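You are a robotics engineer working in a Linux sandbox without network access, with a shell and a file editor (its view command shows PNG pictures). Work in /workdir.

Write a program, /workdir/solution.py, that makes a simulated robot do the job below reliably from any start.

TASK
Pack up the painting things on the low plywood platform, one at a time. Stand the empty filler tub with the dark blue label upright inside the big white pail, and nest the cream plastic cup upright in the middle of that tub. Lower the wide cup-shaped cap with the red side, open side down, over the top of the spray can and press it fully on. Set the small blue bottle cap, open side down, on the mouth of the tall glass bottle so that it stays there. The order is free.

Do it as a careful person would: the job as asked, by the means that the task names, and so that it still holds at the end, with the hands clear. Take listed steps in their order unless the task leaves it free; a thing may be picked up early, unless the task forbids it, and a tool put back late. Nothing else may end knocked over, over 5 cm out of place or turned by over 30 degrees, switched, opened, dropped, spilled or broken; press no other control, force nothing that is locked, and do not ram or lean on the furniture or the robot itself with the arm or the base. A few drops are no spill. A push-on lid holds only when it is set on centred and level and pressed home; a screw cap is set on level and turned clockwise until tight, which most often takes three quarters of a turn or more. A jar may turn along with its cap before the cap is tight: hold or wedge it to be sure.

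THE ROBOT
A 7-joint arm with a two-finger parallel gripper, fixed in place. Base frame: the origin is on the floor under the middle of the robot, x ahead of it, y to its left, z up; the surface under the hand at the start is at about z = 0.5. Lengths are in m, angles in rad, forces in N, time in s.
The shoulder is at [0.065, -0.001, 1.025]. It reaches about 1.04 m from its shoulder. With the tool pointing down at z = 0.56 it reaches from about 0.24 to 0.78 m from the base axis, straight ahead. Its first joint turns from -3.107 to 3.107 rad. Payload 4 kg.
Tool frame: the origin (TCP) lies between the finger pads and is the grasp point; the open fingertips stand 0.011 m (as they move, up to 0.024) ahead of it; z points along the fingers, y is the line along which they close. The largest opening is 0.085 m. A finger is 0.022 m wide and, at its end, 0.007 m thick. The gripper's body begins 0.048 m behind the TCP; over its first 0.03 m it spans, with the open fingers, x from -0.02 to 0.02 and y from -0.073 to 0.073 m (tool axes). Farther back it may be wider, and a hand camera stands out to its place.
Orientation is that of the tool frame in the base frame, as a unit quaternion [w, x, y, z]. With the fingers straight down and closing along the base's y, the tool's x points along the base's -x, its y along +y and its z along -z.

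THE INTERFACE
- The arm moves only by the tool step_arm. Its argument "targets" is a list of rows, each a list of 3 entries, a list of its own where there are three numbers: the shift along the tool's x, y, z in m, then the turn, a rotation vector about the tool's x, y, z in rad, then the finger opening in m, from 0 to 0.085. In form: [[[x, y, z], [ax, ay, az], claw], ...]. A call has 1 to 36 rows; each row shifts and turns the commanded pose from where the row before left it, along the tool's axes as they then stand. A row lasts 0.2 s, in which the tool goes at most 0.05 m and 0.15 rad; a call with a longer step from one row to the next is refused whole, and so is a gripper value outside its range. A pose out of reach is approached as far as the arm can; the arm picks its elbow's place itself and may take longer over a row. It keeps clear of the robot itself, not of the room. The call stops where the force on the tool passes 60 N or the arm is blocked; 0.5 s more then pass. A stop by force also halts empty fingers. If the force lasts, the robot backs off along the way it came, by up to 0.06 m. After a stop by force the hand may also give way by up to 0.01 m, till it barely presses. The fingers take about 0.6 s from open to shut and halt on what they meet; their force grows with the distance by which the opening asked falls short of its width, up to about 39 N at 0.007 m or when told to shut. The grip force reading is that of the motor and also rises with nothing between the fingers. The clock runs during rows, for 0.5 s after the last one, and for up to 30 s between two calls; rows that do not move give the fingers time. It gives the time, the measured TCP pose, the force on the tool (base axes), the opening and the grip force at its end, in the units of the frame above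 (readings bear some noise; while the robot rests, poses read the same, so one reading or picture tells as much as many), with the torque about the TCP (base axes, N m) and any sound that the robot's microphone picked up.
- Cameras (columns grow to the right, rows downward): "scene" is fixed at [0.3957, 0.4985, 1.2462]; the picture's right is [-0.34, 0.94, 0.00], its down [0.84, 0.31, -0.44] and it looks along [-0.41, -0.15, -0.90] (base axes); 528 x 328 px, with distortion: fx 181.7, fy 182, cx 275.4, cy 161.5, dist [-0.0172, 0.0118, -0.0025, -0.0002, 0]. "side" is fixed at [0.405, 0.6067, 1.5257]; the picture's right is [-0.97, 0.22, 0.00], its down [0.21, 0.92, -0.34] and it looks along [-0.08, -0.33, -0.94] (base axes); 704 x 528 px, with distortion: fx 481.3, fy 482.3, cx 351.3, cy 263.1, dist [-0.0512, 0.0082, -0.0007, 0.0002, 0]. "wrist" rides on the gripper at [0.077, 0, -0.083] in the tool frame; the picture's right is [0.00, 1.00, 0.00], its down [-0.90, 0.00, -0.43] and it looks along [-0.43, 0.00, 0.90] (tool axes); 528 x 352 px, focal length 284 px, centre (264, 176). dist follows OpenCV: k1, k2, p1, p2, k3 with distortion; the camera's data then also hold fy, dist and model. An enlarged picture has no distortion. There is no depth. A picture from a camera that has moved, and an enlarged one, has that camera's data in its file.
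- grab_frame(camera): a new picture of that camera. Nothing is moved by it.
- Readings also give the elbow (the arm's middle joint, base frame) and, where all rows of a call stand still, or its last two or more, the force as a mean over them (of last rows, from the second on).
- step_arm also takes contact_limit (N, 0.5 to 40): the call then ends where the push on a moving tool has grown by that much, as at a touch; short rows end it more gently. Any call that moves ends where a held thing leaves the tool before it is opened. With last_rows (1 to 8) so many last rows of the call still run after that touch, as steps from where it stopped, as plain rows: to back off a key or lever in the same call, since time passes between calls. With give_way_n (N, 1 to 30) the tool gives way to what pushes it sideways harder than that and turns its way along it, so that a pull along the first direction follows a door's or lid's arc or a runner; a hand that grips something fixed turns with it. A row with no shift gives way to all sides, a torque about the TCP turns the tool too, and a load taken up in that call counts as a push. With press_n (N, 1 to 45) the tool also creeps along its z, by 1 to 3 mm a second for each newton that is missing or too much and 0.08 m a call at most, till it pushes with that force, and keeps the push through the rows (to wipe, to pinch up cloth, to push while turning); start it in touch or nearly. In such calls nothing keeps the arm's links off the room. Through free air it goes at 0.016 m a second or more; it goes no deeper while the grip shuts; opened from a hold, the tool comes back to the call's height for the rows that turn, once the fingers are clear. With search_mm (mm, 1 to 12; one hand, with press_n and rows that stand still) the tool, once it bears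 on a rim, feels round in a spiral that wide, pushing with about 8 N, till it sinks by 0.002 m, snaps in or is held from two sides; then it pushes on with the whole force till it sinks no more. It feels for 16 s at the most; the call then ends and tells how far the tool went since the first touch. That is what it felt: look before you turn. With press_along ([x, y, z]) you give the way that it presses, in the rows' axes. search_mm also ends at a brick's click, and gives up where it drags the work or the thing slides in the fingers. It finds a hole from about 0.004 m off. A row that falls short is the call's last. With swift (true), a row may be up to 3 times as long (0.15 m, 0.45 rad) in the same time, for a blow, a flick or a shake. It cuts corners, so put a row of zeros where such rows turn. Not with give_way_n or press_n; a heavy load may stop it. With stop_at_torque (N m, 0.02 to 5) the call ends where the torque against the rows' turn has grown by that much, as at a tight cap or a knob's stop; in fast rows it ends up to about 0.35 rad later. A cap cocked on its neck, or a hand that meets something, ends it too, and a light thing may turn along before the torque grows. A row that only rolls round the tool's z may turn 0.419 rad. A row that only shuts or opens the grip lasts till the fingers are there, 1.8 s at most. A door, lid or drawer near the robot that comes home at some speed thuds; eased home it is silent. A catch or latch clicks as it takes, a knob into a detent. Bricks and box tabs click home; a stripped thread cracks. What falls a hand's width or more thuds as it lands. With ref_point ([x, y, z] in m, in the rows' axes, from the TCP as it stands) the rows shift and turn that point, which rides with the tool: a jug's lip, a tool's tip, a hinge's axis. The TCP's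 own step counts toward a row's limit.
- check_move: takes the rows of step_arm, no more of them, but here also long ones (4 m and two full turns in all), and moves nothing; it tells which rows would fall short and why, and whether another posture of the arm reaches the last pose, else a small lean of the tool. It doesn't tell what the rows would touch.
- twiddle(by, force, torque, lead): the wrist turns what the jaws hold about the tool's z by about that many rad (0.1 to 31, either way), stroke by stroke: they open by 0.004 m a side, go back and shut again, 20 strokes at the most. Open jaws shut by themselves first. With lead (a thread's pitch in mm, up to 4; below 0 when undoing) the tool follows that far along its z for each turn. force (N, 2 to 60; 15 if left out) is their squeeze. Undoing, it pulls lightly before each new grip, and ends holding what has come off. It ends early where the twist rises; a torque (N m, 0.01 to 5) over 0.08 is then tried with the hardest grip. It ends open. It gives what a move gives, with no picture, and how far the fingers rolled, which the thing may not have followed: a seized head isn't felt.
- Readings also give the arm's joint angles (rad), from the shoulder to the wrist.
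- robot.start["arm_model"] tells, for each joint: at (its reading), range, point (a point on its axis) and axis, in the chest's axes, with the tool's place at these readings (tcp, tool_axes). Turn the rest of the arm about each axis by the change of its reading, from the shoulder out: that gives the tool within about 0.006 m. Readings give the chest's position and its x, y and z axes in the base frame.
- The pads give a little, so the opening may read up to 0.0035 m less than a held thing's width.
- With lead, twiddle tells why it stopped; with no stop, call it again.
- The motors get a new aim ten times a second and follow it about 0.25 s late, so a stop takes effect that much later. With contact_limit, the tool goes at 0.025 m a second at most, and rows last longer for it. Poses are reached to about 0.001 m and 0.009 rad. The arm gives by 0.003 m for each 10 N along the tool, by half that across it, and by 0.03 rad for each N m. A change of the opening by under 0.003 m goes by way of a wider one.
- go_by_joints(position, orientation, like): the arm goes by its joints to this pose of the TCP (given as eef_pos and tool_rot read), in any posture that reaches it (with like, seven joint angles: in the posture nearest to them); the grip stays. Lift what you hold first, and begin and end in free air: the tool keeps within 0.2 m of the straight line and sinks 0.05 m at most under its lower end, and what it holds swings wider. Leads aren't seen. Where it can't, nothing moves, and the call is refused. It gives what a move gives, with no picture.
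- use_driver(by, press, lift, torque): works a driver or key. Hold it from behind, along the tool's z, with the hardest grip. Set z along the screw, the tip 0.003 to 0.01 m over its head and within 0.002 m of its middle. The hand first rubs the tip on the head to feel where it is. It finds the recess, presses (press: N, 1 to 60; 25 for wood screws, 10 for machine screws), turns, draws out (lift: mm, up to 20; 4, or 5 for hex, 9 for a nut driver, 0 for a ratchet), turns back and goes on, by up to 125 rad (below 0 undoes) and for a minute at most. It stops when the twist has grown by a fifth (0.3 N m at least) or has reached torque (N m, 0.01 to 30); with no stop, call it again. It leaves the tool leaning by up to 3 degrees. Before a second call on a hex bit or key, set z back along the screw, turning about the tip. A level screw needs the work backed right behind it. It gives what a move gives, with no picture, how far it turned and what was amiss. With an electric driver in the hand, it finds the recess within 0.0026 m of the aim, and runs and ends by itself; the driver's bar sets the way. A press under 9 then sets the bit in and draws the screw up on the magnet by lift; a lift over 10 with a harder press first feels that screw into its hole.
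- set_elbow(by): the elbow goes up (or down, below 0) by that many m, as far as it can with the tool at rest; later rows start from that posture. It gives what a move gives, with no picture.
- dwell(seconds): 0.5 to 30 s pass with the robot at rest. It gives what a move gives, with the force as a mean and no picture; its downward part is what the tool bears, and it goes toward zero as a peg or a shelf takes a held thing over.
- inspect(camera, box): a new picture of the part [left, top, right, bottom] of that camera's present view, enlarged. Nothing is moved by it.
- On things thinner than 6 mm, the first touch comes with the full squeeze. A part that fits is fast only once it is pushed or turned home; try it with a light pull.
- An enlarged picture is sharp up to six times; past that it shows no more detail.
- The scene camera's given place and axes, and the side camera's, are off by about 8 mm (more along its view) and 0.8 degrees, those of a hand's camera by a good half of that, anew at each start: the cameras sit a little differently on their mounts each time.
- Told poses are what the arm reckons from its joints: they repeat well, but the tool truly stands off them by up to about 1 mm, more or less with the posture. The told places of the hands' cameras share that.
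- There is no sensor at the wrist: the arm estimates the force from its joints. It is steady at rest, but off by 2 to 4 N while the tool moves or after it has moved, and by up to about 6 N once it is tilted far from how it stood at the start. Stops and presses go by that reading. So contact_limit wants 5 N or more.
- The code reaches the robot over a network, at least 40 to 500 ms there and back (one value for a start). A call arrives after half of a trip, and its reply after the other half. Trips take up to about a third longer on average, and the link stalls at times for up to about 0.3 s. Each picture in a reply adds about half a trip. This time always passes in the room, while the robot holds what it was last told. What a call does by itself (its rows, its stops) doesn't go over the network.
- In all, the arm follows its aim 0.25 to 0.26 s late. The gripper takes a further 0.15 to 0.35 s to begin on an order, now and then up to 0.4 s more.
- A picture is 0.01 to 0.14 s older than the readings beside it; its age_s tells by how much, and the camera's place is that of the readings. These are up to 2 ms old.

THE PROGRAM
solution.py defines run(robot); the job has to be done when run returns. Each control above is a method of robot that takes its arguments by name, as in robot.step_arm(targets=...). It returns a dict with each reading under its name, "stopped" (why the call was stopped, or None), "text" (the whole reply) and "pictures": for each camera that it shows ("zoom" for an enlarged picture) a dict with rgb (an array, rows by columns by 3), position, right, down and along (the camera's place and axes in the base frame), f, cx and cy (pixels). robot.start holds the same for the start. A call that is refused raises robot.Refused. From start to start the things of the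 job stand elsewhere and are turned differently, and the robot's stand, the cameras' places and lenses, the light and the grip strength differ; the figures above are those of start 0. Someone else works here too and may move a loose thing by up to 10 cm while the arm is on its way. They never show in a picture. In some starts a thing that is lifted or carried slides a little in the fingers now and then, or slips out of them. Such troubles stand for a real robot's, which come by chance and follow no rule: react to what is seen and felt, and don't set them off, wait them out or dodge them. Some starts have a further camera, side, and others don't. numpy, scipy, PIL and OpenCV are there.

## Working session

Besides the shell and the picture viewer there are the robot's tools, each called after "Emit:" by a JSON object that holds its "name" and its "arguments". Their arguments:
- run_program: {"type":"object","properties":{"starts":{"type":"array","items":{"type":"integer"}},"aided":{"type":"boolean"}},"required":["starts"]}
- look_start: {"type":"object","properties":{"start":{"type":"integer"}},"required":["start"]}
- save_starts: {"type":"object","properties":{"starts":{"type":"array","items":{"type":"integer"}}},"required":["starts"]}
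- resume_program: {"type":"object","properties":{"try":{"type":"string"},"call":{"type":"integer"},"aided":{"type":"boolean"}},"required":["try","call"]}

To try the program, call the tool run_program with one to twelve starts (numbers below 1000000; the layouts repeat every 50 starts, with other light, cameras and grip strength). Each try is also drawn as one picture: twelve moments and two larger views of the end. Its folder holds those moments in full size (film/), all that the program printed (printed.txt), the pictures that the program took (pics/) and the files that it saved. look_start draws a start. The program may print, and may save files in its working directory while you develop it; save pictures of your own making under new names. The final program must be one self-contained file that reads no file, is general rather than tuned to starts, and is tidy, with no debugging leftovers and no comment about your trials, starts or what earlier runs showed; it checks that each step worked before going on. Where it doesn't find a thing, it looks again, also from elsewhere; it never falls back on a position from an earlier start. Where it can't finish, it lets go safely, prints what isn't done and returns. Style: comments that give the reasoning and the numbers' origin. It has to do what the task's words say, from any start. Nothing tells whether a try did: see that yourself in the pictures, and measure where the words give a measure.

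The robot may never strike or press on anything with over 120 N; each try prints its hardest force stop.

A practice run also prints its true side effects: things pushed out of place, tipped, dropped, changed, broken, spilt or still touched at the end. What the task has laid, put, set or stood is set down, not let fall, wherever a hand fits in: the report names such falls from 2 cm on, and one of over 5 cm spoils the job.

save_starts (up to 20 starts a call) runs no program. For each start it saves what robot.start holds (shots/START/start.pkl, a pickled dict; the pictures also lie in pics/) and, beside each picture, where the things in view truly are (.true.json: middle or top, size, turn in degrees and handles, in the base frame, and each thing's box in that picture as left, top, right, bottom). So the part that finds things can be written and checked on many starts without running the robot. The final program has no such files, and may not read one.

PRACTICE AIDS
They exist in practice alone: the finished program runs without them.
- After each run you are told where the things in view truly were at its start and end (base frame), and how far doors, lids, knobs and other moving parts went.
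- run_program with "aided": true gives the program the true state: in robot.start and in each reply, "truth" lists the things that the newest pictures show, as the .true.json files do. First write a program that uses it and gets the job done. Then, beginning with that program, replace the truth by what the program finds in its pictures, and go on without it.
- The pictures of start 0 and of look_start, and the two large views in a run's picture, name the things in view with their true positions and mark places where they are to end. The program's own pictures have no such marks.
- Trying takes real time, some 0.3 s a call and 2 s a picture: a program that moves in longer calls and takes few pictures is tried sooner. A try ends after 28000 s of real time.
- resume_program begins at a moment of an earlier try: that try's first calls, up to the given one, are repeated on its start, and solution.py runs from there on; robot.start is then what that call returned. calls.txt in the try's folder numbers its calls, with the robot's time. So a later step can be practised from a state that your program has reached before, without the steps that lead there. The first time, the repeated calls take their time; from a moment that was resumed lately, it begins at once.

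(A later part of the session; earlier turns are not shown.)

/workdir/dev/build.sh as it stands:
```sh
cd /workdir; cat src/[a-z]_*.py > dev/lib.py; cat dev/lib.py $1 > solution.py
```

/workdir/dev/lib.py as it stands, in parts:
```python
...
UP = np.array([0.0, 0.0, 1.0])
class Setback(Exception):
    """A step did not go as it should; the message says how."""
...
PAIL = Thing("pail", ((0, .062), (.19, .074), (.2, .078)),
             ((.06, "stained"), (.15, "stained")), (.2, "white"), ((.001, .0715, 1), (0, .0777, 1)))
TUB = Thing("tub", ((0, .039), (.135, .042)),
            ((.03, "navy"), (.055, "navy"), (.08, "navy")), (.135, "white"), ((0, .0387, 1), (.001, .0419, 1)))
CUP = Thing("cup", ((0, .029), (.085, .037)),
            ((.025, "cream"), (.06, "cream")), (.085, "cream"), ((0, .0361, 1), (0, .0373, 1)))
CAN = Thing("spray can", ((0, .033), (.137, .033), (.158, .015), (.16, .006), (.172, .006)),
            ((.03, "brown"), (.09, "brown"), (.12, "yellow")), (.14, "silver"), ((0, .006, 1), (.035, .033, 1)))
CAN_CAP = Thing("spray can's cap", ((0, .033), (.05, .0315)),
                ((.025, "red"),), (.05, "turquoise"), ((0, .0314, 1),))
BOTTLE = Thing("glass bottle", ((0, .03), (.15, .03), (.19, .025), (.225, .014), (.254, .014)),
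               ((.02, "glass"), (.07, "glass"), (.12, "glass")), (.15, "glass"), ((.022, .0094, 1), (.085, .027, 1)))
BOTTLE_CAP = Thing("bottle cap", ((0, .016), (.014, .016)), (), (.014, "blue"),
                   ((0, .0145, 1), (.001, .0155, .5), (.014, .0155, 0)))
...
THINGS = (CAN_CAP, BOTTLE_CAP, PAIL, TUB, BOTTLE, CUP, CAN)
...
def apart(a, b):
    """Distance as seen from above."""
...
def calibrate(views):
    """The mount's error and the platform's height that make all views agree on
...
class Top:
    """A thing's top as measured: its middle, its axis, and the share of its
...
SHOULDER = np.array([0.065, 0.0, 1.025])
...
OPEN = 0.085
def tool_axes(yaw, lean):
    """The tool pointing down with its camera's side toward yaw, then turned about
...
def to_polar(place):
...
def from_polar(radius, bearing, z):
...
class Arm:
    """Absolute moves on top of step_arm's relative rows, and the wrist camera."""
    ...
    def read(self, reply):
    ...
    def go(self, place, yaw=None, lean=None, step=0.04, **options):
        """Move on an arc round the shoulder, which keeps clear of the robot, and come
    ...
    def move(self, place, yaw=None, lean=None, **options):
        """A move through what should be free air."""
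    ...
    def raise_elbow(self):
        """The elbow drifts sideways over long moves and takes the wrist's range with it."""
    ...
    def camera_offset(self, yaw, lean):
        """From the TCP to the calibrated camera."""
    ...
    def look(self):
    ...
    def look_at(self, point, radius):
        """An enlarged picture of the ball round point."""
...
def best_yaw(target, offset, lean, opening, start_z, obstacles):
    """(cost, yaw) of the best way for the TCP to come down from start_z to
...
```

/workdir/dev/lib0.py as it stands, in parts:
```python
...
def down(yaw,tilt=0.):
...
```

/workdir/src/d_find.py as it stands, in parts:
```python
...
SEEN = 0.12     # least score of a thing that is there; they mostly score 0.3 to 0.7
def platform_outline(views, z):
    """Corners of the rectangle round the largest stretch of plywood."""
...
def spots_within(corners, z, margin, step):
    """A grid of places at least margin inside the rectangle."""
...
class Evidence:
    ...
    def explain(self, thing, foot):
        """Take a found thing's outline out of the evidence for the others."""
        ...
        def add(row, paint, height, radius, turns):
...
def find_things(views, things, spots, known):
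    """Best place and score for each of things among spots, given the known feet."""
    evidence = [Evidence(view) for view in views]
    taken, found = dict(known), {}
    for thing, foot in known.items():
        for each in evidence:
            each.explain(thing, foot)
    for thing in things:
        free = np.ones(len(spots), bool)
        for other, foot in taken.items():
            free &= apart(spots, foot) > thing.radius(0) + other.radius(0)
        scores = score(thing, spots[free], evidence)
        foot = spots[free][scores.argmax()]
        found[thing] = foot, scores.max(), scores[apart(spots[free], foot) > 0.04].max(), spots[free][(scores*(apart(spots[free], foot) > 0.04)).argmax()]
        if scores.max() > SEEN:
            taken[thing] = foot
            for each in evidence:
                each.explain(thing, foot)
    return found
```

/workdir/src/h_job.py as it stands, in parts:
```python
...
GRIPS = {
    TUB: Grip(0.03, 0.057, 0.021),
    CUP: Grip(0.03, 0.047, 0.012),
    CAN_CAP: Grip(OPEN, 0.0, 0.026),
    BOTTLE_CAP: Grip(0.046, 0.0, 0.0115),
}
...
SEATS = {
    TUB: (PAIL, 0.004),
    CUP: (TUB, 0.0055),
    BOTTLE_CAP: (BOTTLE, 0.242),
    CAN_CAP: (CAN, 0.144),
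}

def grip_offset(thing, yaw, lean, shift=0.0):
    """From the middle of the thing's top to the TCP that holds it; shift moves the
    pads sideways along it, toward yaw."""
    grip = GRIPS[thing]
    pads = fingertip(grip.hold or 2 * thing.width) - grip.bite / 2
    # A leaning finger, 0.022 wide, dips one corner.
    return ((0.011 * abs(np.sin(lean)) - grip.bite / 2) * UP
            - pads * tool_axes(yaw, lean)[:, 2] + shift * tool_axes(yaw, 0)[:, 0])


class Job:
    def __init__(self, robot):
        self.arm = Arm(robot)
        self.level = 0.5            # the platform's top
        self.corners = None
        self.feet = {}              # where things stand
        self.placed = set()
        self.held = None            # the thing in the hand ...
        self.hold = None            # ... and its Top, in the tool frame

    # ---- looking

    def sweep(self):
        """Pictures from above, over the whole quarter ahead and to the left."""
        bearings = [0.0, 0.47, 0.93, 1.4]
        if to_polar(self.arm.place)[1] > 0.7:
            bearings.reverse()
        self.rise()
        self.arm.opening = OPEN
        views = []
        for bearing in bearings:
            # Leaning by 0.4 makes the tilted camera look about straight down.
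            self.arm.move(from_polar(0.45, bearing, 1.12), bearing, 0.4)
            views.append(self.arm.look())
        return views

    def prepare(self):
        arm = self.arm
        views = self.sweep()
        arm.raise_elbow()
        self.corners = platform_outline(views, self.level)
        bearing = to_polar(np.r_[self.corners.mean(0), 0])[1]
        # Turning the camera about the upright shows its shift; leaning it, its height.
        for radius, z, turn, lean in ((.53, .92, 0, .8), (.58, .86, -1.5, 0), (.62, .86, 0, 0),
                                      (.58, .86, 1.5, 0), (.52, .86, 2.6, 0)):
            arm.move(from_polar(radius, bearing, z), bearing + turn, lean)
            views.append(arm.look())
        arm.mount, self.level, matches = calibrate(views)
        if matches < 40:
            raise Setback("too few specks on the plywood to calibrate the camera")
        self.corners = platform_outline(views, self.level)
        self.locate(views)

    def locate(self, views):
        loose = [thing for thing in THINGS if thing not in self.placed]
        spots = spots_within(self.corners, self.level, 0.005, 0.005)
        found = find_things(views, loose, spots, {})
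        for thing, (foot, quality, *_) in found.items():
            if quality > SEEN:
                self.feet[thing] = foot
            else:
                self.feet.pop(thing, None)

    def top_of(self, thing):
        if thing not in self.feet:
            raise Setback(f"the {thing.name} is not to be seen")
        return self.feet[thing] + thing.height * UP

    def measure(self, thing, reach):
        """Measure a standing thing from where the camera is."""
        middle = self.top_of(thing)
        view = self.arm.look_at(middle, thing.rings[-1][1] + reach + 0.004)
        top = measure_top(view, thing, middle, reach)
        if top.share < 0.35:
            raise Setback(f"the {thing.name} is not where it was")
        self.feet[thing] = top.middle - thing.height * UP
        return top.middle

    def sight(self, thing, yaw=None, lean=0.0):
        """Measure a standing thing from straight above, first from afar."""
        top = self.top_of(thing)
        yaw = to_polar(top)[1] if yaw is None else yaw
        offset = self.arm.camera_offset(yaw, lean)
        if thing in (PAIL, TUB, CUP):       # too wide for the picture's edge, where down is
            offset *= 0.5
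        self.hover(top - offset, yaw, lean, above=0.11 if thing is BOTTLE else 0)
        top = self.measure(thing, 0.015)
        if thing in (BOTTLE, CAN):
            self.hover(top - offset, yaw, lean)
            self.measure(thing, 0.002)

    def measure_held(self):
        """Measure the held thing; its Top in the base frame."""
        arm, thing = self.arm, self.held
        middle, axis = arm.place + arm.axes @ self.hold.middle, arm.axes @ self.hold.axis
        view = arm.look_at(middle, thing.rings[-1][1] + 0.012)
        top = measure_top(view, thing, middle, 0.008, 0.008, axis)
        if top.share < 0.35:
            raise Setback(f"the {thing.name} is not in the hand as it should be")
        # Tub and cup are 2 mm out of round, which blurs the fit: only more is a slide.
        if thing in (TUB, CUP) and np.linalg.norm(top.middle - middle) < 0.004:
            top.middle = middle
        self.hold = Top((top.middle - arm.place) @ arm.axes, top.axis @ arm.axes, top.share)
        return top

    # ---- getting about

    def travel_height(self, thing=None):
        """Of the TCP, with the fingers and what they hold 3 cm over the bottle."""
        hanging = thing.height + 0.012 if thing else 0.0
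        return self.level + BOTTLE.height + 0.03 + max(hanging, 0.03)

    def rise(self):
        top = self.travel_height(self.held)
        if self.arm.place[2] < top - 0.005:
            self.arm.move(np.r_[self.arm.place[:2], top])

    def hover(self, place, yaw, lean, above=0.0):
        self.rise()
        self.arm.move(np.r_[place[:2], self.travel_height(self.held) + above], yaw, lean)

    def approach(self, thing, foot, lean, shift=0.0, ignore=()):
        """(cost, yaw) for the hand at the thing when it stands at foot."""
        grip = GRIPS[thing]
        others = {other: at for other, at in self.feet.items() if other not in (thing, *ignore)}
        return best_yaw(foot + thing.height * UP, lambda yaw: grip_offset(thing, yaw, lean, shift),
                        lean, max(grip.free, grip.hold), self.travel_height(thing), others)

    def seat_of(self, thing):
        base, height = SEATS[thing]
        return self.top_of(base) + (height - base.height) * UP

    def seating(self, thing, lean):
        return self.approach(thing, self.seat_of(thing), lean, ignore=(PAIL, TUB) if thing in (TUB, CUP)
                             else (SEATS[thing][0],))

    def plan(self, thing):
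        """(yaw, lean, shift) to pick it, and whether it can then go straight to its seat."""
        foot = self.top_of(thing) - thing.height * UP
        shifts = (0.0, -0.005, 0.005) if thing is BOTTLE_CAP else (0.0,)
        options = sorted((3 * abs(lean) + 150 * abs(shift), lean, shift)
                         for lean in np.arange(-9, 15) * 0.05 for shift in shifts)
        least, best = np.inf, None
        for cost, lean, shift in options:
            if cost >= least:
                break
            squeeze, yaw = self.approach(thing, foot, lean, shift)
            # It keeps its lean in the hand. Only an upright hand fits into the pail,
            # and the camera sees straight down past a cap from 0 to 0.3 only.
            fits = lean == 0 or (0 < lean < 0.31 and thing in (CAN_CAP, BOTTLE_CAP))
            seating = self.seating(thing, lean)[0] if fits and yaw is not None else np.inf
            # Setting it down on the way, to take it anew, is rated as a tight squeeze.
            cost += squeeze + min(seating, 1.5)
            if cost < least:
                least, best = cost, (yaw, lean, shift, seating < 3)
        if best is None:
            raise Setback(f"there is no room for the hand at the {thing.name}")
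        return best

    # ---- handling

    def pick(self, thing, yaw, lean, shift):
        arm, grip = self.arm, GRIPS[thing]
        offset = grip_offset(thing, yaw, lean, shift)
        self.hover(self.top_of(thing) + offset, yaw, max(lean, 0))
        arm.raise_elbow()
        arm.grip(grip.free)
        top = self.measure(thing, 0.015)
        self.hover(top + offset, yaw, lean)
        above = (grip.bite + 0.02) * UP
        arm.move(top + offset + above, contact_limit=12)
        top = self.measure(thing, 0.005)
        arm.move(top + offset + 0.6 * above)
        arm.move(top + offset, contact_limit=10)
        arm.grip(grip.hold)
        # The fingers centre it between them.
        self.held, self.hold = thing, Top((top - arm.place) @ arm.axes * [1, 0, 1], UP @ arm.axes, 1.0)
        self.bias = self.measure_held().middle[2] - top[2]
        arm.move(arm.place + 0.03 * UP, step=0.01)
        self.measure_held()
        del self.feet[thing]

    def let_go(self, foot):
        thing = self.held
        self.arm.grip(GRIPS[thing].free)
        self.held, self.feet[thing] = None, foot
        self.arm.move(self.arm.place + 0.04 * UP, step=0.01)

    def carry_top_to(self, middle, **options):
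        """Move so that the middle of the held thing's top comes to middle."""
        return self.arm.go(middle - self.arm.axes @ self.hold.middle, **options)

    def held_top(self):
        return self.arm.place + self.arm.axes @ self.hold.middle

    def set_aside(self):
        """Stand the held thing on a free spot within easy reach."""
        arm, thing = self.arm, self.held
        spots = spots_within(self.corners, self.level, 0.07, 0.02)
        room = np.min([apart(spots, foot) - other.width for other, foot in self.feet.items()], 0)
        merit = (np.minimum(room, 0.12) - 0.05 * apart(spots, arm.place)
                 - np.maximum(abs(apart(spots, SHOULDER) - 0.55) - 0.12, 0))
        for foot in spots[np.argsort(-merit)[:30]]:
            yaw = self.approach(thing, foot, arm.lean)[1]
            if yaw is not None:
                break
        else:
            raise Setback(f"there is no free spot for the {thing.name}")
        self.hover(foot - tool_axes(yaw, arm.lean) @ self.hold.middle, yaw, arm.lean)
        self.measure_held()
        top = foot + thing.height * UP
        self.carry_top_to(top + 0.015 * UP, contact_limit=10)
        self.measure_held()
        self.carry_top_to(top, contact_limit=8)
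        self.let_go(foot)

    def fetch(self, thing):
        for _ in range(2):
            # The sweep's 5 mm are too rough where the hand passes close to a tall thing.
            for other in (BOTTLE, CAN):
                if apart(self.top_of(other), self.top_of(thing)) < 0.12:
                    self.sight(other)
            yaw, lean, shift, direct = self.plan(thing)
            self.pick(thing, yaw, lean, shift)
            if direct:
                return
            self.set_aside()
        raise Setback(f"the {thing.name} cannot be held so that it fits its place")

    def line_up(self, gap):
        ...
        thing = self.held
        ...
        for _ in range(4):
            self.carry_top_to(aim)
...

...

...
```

```bash
cd /workdir; cp src/h_job.py dev/h_job_old.py; python3 - <<'E'
s=open('src/h_job.py').read()
head=s[:s.index('class Job:')]
head=head.replace("BOTTLE_CAP: (BOTTLE, 0.242)","BOTTLE_CAP: (BOTTLE, 0.2442)")
body='''class Job:
    def __init__(self, robot):
        self.arm = Arm(robot)
        self.level = 0.5            # the platform's top, until it is measured
        self.corners = None         # the platform's outline
        self.feet = {}              # where things stand
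        self.placed = set()
        self.held = None            # the thing in the hand ...
        self.hold = None            # ... and its Top, in the tool frame
        self.bias = 0.0             # how much too high it measures there

    # ---- looking

    def sweep(self, radius, z, bearings):
        """Pictures from above, on an arc round the robot."""
        if to_polar(self.arm.place)[1] > np.mean(bearings):
            bearings = bearings[::-1]
        self.rise()
        self.arm.opening = OPEN
        views = []
        for bearing in bearings:
            self.arm.move(from_polar(radius, bearing, z), bearing, LOOK_DOWN)
            views.append(self.arm.look())
        self.arm.raise_elbow()
        return views

    def prepare(self):
        """Find the platform, calibrate the camera on it and locate the things."""
        arm = self.arm
        views = self.sweep(*SWEEPS[0])
        bearing = to_polar(np.r_[platform_outline(views, self.level).mean(0), 0])[1]
        # Turning the camera about the upright shows its shift; leaning it, its height.
        for radius, z, turn, lean in ((.53, .92, 0, .8), (.58, .86, -1.5, 0), (.62, .86, 0, 0),
                                      (.58, .86, 1.5, 0), (.52, .86, 2.6, 0)):
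            arm.move(from_polar(radius, bearing, z), bearing + turn, lean)
            views.append(arm.look())
        arm.mount, self.level, matches = calibrate(views)
        if matches < 40:
            raise Setback("too few specks on the plywood to calibrate the camera")
        self.corners = platform_outline(views, self.level)
        self.locate(views)

    def locate(self, views):
        """Note where the things stand; tells whether all were found."""
        capped = {SEATS[cap][0]: self.feet[SEATS[cap][0]] for cap in self.placed & {CAN_CAP, BOTTLE_CAP}}
        sought = [thing for thing in THINGS if thing not in self.placed and thing not in capped]
        found = find_things(views, sought, spots_within(self.corners, self.level, 0.005, 0.005), capped)
        if PAIL in found and TUB in self.placed and apart(found[PAIL], self.feet[TUB]) > 0.015:
            for thing in self.placed & {TUB, CUP}:      # they have gone along with the pail
                self.feet[thing] = np.r_[found[PAIL][:2], self.feet[thing][2]]
        for thing in sought:
            self.feet.pop(thing, None)
        self.feet.update(found)
        return len(found) == len(sought)

    def survey(self):
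        """Look at everything afresh, and from more places while something is missing."""
        views = []
        for sweep in SWEEPS:
            views += self.sweep(*sweep)
            if self.locate(views):
                break

    def top_of(self, thing):
        if thing not in self.feet:
            raise Setback(f"the {thing.name} is not to be seen")
        return self.feet[thing] + thing.height * UP

    def measure(self, thing, reach):
        """Measure a standing thing from where the camera is."""
        middle = self.top_of(thing)
        view = self.arm.look_at(middle, thing.rings[-1][1] + reach + 0.004)
        top = measure_top(view, thing, middle, reach)
        if top.share < 0.35:
            raise Setback(f"the {thing.name} is not where it was")
        self.feet[thing] = top.middle - thing.height * UP
        return top.middle

    def viewpoint(self, point, lean):
        """A yaw with which the arm can hold the camera straight over point."""
        z = self.travel_height()
        yaw = best_yaw(np.r_[point[:2], z], lambda yaw: -self.arm.camera_offset(yaw, lean) * [1, 1, 0],
                       lean, OPEN, z + AFAR, {})[1]
        if yaw is None:
            raise Setback("a place is too far away to look down on")
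        return yaw

    def sight(self, thing, yaw=None, lean=LOOK_DOWN):
        """Measure a standing thing from straight above."""
        top = self.top_of(thing)
        yaw = self.viewpoint(top, lean) if yaw is None else yaw
        offset = self.arm.camera_offset(yaw, lean)
        if thing in (PAIL, TUB):    # too wide for the picture's edge, where an upright hand sees down
            offset *= 0.5
        # The glass shows true circles only from near its axis: begin from afar.
        self.hover(top - offset, yaw, lean, above=AFAR if thing is BOTTLE else 0)
        top = self.measure(thing, 0.015)
        if thing in (BOTTLE, CAN):
            self.hover(top - offset, yaw, lean)
            self.measure(thing, 0.002)

    def measure_held(self):
        """Measure the held thing; its Top in the base frame."""
        arm, thing = self.arm, self.held
        middle, axis = arm.place + arm.axes @ self.hold.middle, arm.axes @ self.hold.axis
        view = arm.look_at(middle, thing.rings[-1][1] + 0.012)
        top = measure_top(view, thing, middle, 0.008, 0.008, axis)
        if top.share < 0.35:
            raise Setback(f"the {thing.name} is not in the hand as it should be")
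        top.middle -= self.bias * UP
        # Tub and cup are 2 mm out of round, which blurs the fit: only more is a slide.
        if thing in (TUB, CUP) and np.linalg.norm(top.middle - middle) < 0.004:
            top.middle = middle
        if np.linalg.norm(top.axis - axis) < (0.08 if thing in (TUB, CUP) else 0.02):
            top.axis = axis
        self.hold = Top((top.middle - arm.place) @ arm.axes, top.axis @ arm.axes, top.share)
        return top

    def confirm(self, thing):
        """See from above that the thing sits on its seat, level and all the way down."""
        seat = self.seat_of(thing) + thing.height * UP
        yaw = self.viewpoint(seat, LOOK_DOWN)
        self.hover(seat - self.arm.camera_offset(yaw, LOOK_DOWN), yaw, LOOK_DOWN)
        reach = 0.03 if thing is TUB else 0.008
        view = self.arm.look_at(seat, thing.rings[-1][1] + reach + 0.004)
        top = measure_top(view, thing, seat, reach, 0.012)
        if top.share < 0.35:
            raise Setback(f"the {thing.name} is not to be seen at the {SEATS[thing][0].name}")
        self.feet[thing] = np.r_[top.middle[:2], seat[2] - thing.height]
        self.placed.add(thing)

    # ---- getting about

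    def travel_height(self, thing=None):
        """Of the TCP, with the fingers and what they hold 3 cm over the bottle."""
        hanging = thing.height + 0.012 if thing else 0.0
        return self.level + BOTTLE.height + 0.03 + max(hanging, 0.03)

    def rise(self):
        top = self.travel_height(self.held)
        if self.arm.place[2] < top - 0.005:
            self.arm.move(np.r_[self.arm.place[:2], top])

    def hover(self, place, yaw, lean, above=0.0):
        self.rise()
        self.arm.move(np.r_[place[:2], self.travel_height(self.held) + above], yaw, lean)

    def approach(self, thing, foot, lean, shift=0.0, ignore=()):
        """(cost, yaw) for the hand at the thing when it stands at foot."""
        grip = GRIPS[thing]
        others = {other: at for other, at in self.feet.items() if other not in (thing, *ignore)}
        return best_yaw(foot + thing.height * UP, lambda yaw: grip_offset(thing, yaw, lean, shift),
                        lean, max(grip.free, grip.hold), self.travel_height(thing), others)

    def seat_of(self, thing):
        base, height = SEATS[thing]
        return self.top_of(base) + (height - base.height) * UP

    def seating(self, thing, lean):
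        inside = (PAIL, TUB) if thing in (TUB, CUP) else (SEATS[thing][0],)
        return self.approach(thing, self.seat_of(thing), lean, ignore=inside)

    def plan(self, thing):
        """(yaw, lean, shift) to pick it, and whether it can then go straight to its seat."""
        foot = self.top_of(thing) - thing.height * UP
        shifts = (0.0, -0.005, 0.005) if thing is BOTTLE_CAP else (0.0,)
        options = sorted((3 * abs(lean) + 150 * abs(shift), lean, shift)
                         for lean in np.arange(-9, 15) * 0.05 for shift in shifts)
        least, best = np.inf, None
        for cost, lean, shift in options:
            if cost >= least:
                break
            squeeze, yaw = self.approach(thing, foot, lean, shift)
            # It keeps its lean in the hand. Only an upright hand fits into the pail,
            # and the camera sees straight down past a cap from 0 to 0.3 only.
            fits = lean == 0 or (0 < lean < 0.31 and thing in (CAN_CAP, BOTTLE_CAP))
            seating = self.seating(thing, lean)[0] if fits and yaw is not None else np.inf
            # Setting it down on the way, to take it anew, is rated as a tight squeeze.
            cost += squeeze + min(seating, 1.5)
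            if cost < least:
                least, best = cost, (yaw, lean, shift, seating < 3)
        if best is None:
            raise Setback(f"there is no room for the hand at the {thing.name}")
        return best

    # ---- taking and setting down

    def pick(self, thing, yaw, lean, shift):
        arm, grip = self.arm, GRIPS[thing]
        offset = grip_offset(thing, yaw, lean, shift)
        self.hover(self.top_of(thing) + offset, yaw, max(lean, 0))
        arm.raise_elbow()
        arm.grip(grip.free)
        top = self.measure(thing, 0.015)
        self.hover(top + offset, yaw, lean)
        above = (grip.bite + 0.02) * UP
        arm.move(top + offset + above, contact_limit=12)
        top = self.measure(thing, 0.005)
        arm.move(top + offset + 0.6 * above)
        arm.move(top + offset, contact_limit=10)
        arm.grip(grip.hold)
        # The fingers centre it between them.
        self.held, self.hold = thing, Top((top - arm.place) @ arm.axes * [1, 0, 1], UP @ arm.axes, 1.0)
        del self.feet[thing]
        # As long as it stands, its height is known: that tells the error of the measure.
        self.bias = 0.0
        self.bias = self.measure_held().middle[2] - top[2]
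        arm.move(arm.place + 0.03 * UP, step=0.01)
        self.measure_held()

    def upright(self):
        """The lean with which the held thing hangs upright."""
        return np.arctan2(self.hold.axis[0], -self.hold.axis[2])

    def hand_over(self, foot, yaw, lean):
        """Where the TCP is when the middle of the held thing's foot is at foot."""
        return foot - tool_axes(yaw, lean) @ (self.hold.middle - self.held.height * self.hold.axis)

    def carry(self, foot, tip=0.0, **options):
        """Move the held thing's foot there, upright or tipped; tells how far above it ended."""
        arm, lean = self.arm, self.upright() + tip
        place = self.hand_over(foot, arm.yaw, lean)
        arm.go(place, lean=lean, **options)
        if not self.holding():
            raise Setback(f"the {self.held.name} has slipped out of the hand")
        return arm.place[2] - place[2]

    def holding(self):
        """Whether something keeps the fingers from the opening that is asked."""
        return abs(self.arm.reply["width"] - self.arm.opening) > 0.001

    def let_go(self):
        arm, thing = self.arm, self.held
        arm.grip(GRIPS[thing].free)
        self.held = None
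        arm.go(arm.place + 0.04 * UP, step=0.01)

    def set_aside(self):
        """Stand the held thing on a free spot within easy reach."""
        arm, thing, lean = self.arm, self.held, self.upright()
        spots = spots_within(self.corners, self.level, 0.07, 0.02)
        room = np.min([apart(spots, foot) - other.width for other, foot in self.feet.items()], 0)
        merit = (np.minimum(room, 0.12) - 0.05 * apart(spots, arm.place)
                 - np.maximum(abs(apart(spots, SHOULDER) - 0.55) - 0.12, 0))
        for foot in spots[np.argsort(-merit)[:30]]:
            yaw = self.approach(thing, foot, lean)[1]
            if yaw is not None:
                break
        else:
            raise Setback(f"there is no free spot for the {thing.name}")
        self.hover(self.hand_over(foot, yaw, lean), yaw, lean)
        self.measure_held()
        self.carry(foot + 0.015 * UP, contact_limit=10)
        self.measure_held()
        self.carry(foot - 0.002 * UP, contact_limit=6)
        self.let_go()
        self.feet[thing] = foot

    def fetch(self, thing):
        for _ in range(2):
            # The sweep's 5 mm are too rough where the hand passes close to a tall thing.
            for other in (BOTTLE, CAN):
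                capped = any(SEATS[cap][0] is other for cap in self.placed)
                if not capped and apart(self.top_of(other), self.top_of(thing)) < 0.12:
                    self.sight(other)
            yaw, lean, shift, direct = self.plan(thing)
            self.pick(thing, yaw, lean, shift)
            if direct:
                return
            self.set_aside()
        raise Setback(f"the {thing.name} cannot be held so that it fits its place")

    # ---- seating

    def line_up(self, gap):
        """Measure the seat, and bring the held thing in line with it, gap over its top."""
        thing, base, lean = self.held, SEATS[self.held][0], self.upright()
        yaw = self.seating(thing, lean)[1]
        if yaw is None or not -0.08 < lean < (0.08 if thing in (TUB, CUP) else 0.38):
            raise Setback(f"the {thing.name} is not held so that it fits its place")
        # With the same yaw for both, the camera's remaining error cancels.
        self.sight(base, yaw, max(lean, 0))
        self.hover(self.hand_over(self.top_of(base), yaw, lean), yaw, lean)
        foot = self.top_of(base) + gap * UP
        self.measure_held()
        for _ in range(3):
            self.carry(foot, contact_limit=10)
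            top = self.measure_held()
            if apart(top.middle, foot) < 0.0007 and top.tilt < 0.03:
                return
        if apart(top.middle, foot) > 0.002 or top.tilt > 0.06:
            raise Setback(f"the {thing.name} does not come in line with the {base.name}")

    def stand_tub(self):
        self.line_up(0.005)
        if self.carry(self.seat_of(TUB) - 0.002 * UP, contact_limit=8) > 0.008:
            raise Setback("the tub does not go down to the pail's floor")

    def nest_cup(self):
        self.line_up(0.005)
        # The knuckles meet the tub's rim when the cup's is 0.029 under it.
        if self.carry(self.top_of(TUB) - (CUP.height + 0.029) * UP, contact_limit=10) > 0.004:
            raise Setback("the cup does not go down into the tub")

    def cap_bottle(self):
        """The cap has under 0.5 mm of play, less than the arm can aim. So it is tipped,
        its low side hooked over the mouth and drawn against the neck, and levelled."""
        self.line_up(0.01)
        mouth, low = self.top_of(BOTTLE), -tool_axes(self.arm.yaw, 0)[:, 0]
        self.carry(mouth + 0.0027 * low + 0.009 * UP, tip=0.3)
        self.carry(mouth + 0.0027 * low, tip=0.3, step=0.002)
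        self.carry(mouth - 0.0012 * low, tip=0.3, step=0.001)
        self.carry(mouth - 0.0008 * low - 0.0025 * UP, step=0.006)
        self.carry(self.seat_of(BOTTLE_CAP) - 0.001 * UP, step=0.002, contact_limit=6)
        top = self.measure_held()
        if top.middle[2] - BOTTLE_CAP.height > self.seat_of(BOTTLE_CAP)[2] + 0.003 or top.tilt > 0.1:
            raise Setback("the bottle cap does not go down over the mouth")

    def cap_can(self):
        arm, seat = self.arm, self.seat_of(CAN_CAP)
        self.line_up(0.005)
        resting = arm.reply["wrist_force"][2]
        self.carry(self.seat_of(CAN_CAP), contact_limit=8)
        for _ in range(10):
            push = arm.reply["wrist_force"][2] - resting
            print('   push',round(push,1),(arm.place*1e3).round(1),'snap' in arm.reply['text'])
            if "snap" in arm.reply["text"] or push > 35:
                break
            arm.go(arm.place - 0.002 * UP)
        arm.go(arm.place + 0.0003 * push * UP)      # the arm's give, so that it lets go calmly
        top = self.measure_held()
        print('   cap over seat',round((top.middle[2] - CAN_CAP.height - seat[2])*1e3,1),arm.reply["wrist_force"])
        if top.middle[2] - CAN_CAP.height > seat[2] + 0.002 or top.tilt > 0.05:
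            raise Setback("the spray can's cap does not go fully on")

    def seat(self, thing):
        steps = {TUB: self.stand_tub, CUP: self.nest_cup, BOTTLE_CAP: self.cap_bottle, CAN_CAP: self.cap_can}
        steps[thing]()
        self.let_go()

    def free_hand(self):
        if self.held and self.holding():
            self.set_aside()
        elif self.held:
            self.let_go()

    def pack(self, thing):
        for attempt in range(4):
            try:
                if attempt:
                    self.free_hand()
                if attempt or self.placed:
                    self.survey()
                if thing in self.feet:
                    self.fetch(thing)
                    self.seat(thing)
                return self.confirm(thing)
            except Setback as trouble:
                print(f"{thing.name}: {trouble}")

    def run(self):
        self.prepare()
        for thing in SEATS:
            self.pack(thing)
        self.rise()


def run(robot):
    Job(robot).run()
'''
head=head.replace('''def grip_offset''','''LOOK_DOWN = 0.4     # the lean with which the tilted camera looks about straight down
AFAR = 0.11         # extra height for a first look

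# (radius, z, bearings) of the hand for looking over the quarter ahead and to the left.
SWEEPS = ((0.45, 1.12, (0.0, 0.47, 0.93, 1.4)), (0.62, 0.92, (-0.15, 0.25, 0.65, 1.05, 1.45)))


def grip_offset''')
open('src/h_job.py','w').write(head+body)
s=open('src/d_find.py').read()
i=s.index("        foot = spots[free][scores.argmax()]")
s=s[:i]+'''        if scores.max() > SEEN:
            taken[thing] = found[thing] = spots[free][scores.argmax()]
            for each in evidence:
                each.explain(thing, found[thing])
    return found
'''
s=s.replace('"""Best place and score for each of things among spots, given the known feet."""','"""Which of the spots each of the things stands on, given the feet that are known."""')
open('src/d_find.py','w').write(s)
E
cat > dev/wrap.py <<'E'


# ---- development logging
import pickle, traceback, builtins
_LOG=[]; _JOB=[]; _TXT=[]; _SUR=[]
_NM={'pail':'white p','tub':'tub','cup':'plastic cup','spray can':'spray paint can',"spray can's cap":'spray can cap','glass bottle':'glass bottle','bottle cap':'screw cap'}
def note(*a): _TXT.append(' '.join(str(x) for x in a))
def print(*a): note('!!',*a); builtins.print(*[str(x)[:150] for x in a]) if not str(a[0]).startswith('  ') else None
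def _true(thing):
    tr=_JOB[0].arm.robot.known; tr=[tr[k] for k in sorted(tr) if _NM[thing.name] in k]
    return tr[0] if tr else None
_mt=measure_top
def measure_top(view,thing,middle,reach,*a,**k):
    t=_mt(view,thing,middle,reach,*a,**k); J=_JOB[0]; arm=J.arm; tr=_true(thing)
    _LOG.append(dict(pic={k:v for k,v in view.picture.items()},mount=arm.mount,name=thing.name,args=(middle.copy(),reach)+a,kw=k,top=(t.middle.copy(),t.axis.copy(),t.share),truth=tr,place=arm.place,axes=arm.axes,level=J.level,held=J.held and J.held.name))
    e=''
    if tr and 'centre' in tr: e='true err %s tilt %s'%(((t.middle-t.axis*thing.height/2-tr['centre'])*1e3).round(1),tr.get('tilt'))
    elif tr: e='true err %s'%((t.middle-tr['top'])[:2]*1e3).round(1)
    note('  #%d %s%s d%s tilt %.1f sh %.2f'%(len(_LOG)-1,thing.name,'*' if a else '',((t.middle-middle)*1e3).round(1),np.degrees(t.tilt),t.share),e,'w',arm.reply['width'],arm.reply['grasp_force'])
    return t
_ft=find_things
def find_things(views,things,spots,known):
    f=_ft(views,things,spots,known); o=[]
    for t in things:
        tr=_true(t)
        if t not in f: o.append(t.name+' MISSING')
        elif tr:
            e=apart(f[t],np.array(tr.get('centre',tr.get('top'))))
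            if e>.008: o.append('%s OFF %.0f'%(t.name,e*1e3))
    _SUR.append(dict(pics=[v.picture for v in views],mount=_JOB[0].arm.mount,things=[t.name for t in things],known={k.name:v for k,v in known.items()},found={k.name:v for k,v in f.items()},truth=dict(_JOB[0].arm.robot.known),corners=_JOB[0].corners,level=_JOB[0].level))
    note('  survey',len(_SUR)-1,o)
    return f
class _Spy:
    def __init__(s,r): s.r=r; s.start=r.start; s.known={}; s.Refused=r.Refused; s.n=0
    def __getattr__(s,n):
        def f(**k):
            d=getattr(s.r,n)(**k); s.n+=1
            for t in d.get('truth') or []:
                o=s.known.get(t['name']); s.known[t['name']]=t; h=_JOB and _JOB[0].held
                if o and 'centre' in t and not (h and _NM[h.name] in t['name']) and apart(t['centre'],o['centre'])>.01: note('  MOVED',t['name'],o['centre'],t['centre'],t['tilt'],'call',s.n)
            h=[l for l in d.get('text','').splitlines() if 'heard' in l]
            if d.get('stopped') or h: note('  call',s.n,n,'stopped:',(d.get('stopped') or '')[:60],h,d.get('eef_pos'),d.get('wrist_force'),d.get('width'),'t',d.get('time_s'))
            return d
        return f
def _trace(name):
    f=getattr(Job,name)
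    def g(s,*a,**k):
        note('>',name,*[getattr(x,'name',np.round(x,3) if isinstance(x,(float,np.ndarray)) else x) for x in a],'call',s.arm.robot.n,'t',s.arm.reply['time_s'])
        return f(s,*a,**k)
    setattr(Job,name,g)
for _n in ('pick','set_aside','seat','let_go','survey','confirm'): _trace(_n)
def run(robot):
    J=Job(_Spy(robot)); _JOB.append(J)
    try: J.run()
    except Exception: builtins.print(traceback.format_exc()[-600:]); note(traceback.format_exc())
    note('mount',(J.arm.mount[:3]*1e3).round(1),np.degrees(J.arm.mount[3:]).round(2),'level',round(J.level,4))
    pickle.dump(_LOG,open('log.pkl','wb')); pickle.dump(_SUR,open('sur.pkl','wb')); open('trace.txt','w').write('\n'.join(_TXT)+'\n')
E
sh dev/build.sh dev/wrap.py; df -h /workdir | tail -1; du -sh runs
```

```text
/dev/vda        252G  2.4G   79G   3% /
866M	runs
```

Emit:
{"name": "run_program", "arguments": {"starts": [1,8,3,2], "aided": true}}

```text
start 1: the program ran to its end; ended at 501 s after 241 calls; force stops 0; side effects: tub was dropped, not set down; picture: runs/025_start1/film.png
truly, at the start (base frame, m): screw cap middle [0.579, 0.24, 0.507], turned -45.0 degrees; glass bottle middle [0.597, 0.458, 0.627], turned -179.0 degrees; spray paint can middle [0.414, 0.27, 0.586], turned -30.0 degrees; empty filler tub middle [0.681, 0.049, 0.567], turned -44.0 degrees; white pot top [0.281, 0.536, 0.504], turned 133.0 degrees; plastic cup middle [0.682, 0.335, 0.542], turned -113.0 degrees
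truly, at the end (base frame, m): screw cap middle [0.597, 0.458, 0.751], turned -30.0 degrees; glass bottle middle [0.597, 0.458, 0.627], turned -179.0 degrees; spray paint can middle [0.414, 0.27, 0.586], turned -30.0 degrees; empty filler tub middle [0.281, 0.537, 0.571], turned 18.0 degrees; white pot top [0.281, 0.536, 0.504], turned 133.0 degrees; plastic cup middle [0.281, 0.535, 0.552], turned -162.0 degrees; spray can cap middle [0.414, 0.27, 0.669], turned -49.0 degrees; white pail middle [0.281, 0.536, 0.6], turned 133.0 degrees
tub: the tub has slipped out of the hand
cup: the cup is not where it was
cup: the cup has slipped out of the hand
cup: the cup has slipped out of the hand
cup: there is no room for the hand at the cup

start 8: the program ran to its end; ended at 574 s after 252 calls; force stops 0; side effects: tub was dropped, not set down; picture: runs/025_start8/film.png
truly, at the start (base frame, m): screw cap middle [0.617, 0.133, 0.507], turned -45.0 degrees; glass bottle middle [0.601, 0.245, 0.627], turned -71.0 degrees; spray paint can middle [0.465, 0.103, 0.586], turned -136.0 degrees; empty filler tub middle [0.801, -0.021, 0.567], turned -110.0 degrees; white pot top [0.226, 0.425, 0.504], turned 56.0 degrees; plastic cup middle [0.669, -0.044, 0.542], turned -53.0 degrees; white pail middle [0.226, 0.425, 0.6], turned 56.0 degrees
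truly, at the end (base frame, m): screw cap middle [0.601, 0.245, 0.751], turned 23.0 degrees; glass bottle middle [0.601, 0.245, 0.627], turned -71.0 degrees; spray paint can middle [0.468, 0.095, 0.586], turned -137.0 degrees; empty filler tub middle [0.226, 0.423, 0.571], turned -41.0 degrees; white pot top [0.226, 0.425, 0.504], turned 56.0 degrees; plastic cup middle [0.227, 0.425, 0.552], turned 10.0 degrees; spray can cap middle [0.468, 0.095, 0.669], turned -75.0 degrees; white pail middle [0.226, 0.425, 0.6], turned 56.0 degrees
tub: the tub has slipped out of the hand
tub: the tub has slipped out of the hand
cup: the cup has slipped out of the hand
cup: there is no room for the hand at the cup
cup: there is no room for the hand at the cup
cup: there is no room for the hand at the cup

start 3: the program ran to its end; ended at 773 s after 357 calls; force stops 0; side effects: tub was dropped, not set down; picture: runs/025_start3/film.png
truly, at the start (base frame, m): screw cap middle [0.588, 0.248, 0.507], turned -45.0 degrees; glass bottle middle [0.547, 0.433, 0.627], turned 30.0 degrees; spray paint can middle [0.498, 0.211, 0.586], turned -125.0 degrees; empty filler tub middle [0.662, 0.095, 0.567], turned -169.0 degrees; white pot top [0.248, 0.509, 0.504], turned -88.0 degrees; plastic cup middle [0.712, 0.281, 0.542], turned 148.0 degrees
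truly, at the end (base frame, m): screw cap middle [0.547, 0.433, 0.751], turned -3.0 degrees; glass bottle middle [0.547, 0.433, 0.627], turned 30.0 degrees; spray paint can middle [0.498, 0.211, 0.586], turned -124.0 degrees; empty filler tub middle [0.248, 0.508, 0.571], turned -108.0 degrees; plastic cup middle [0.247, 0.506, 0.552], turned -159.0 degrees; spray can cap middle [0.498, 0.211, 0.669], turned -52.0 degrees; white pail middle [0.248, 0.509, 0.6], turned -88.0 degrees
tub: the tub has slipped out of the hand
cup: the cup has slipped out of the hand
cup: the cup has slipped out of the hand
cup: the cup is not where it was
cup: the cup is not where it was
bottle cap: a move was cut short (stopped in row 7: the held thing left the tool; the commanded pose is now the measured one)
spray can's cap: the spray can's cap cannot be held so that it fits its place
spray can's cap: the spray can is not where it was

start 2: the program ran to its end; ended at 480 s after 248 calls; force stops 0; side effects: tub was dropped, not set down; picture: runs/025_start2/film.png
truly, at the start (base frame, m): screw cap middle [0.555, 0.265, 0.507], turned -45.0 degrees; glass bottle middle [0.605, 0.341, 0.627], turned -134.0 degrees; spray paint can middle [0.625, 0.232, 0.586], turned -140.0 degrees; empty filler tub middle [0.448, 0.23, 0.567], turned 54.0 degrees; white pot top [0.359, 0.375, 0.504], turned -28.0 degrees; plastic cup middle [0.652, 0.071, 0.542], turned -102.0 degrees; white pail middle [0.359, 0.375, 0.6], turned -28.0 degrees
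truly, at the end (base frame, m): screw cap middle [0.605, 0.341, 0.751], turned -30.0 degrees; glass bottle middle [0.605, 0.341, 0.627], turned -134.0 degrees; spray paint can middle [0.625, 0.232, 0.586], turned -139.0 degrees; empty filler tub middle [0.358, 0.376, 0.571], turned 111.0 degrees; white pot top [0.359, 0.375, 0.504], turned -28.0 degrees; plastic cup middle [0.36, 0.375, 0.552], turned -43.0 degrees; spray can cap middle [0.625, 0.232, 0.669], turned -56.0 degrees; white pail middle [0.359, 0.375, 0.6], turned -28.0 degrees
tub: the tub has slipped out of the hand
cup: the cup has slipped out of the hand
cup: the cup is not where it was
cup: the cup is not where it was
cup: the cup is not where it was
```

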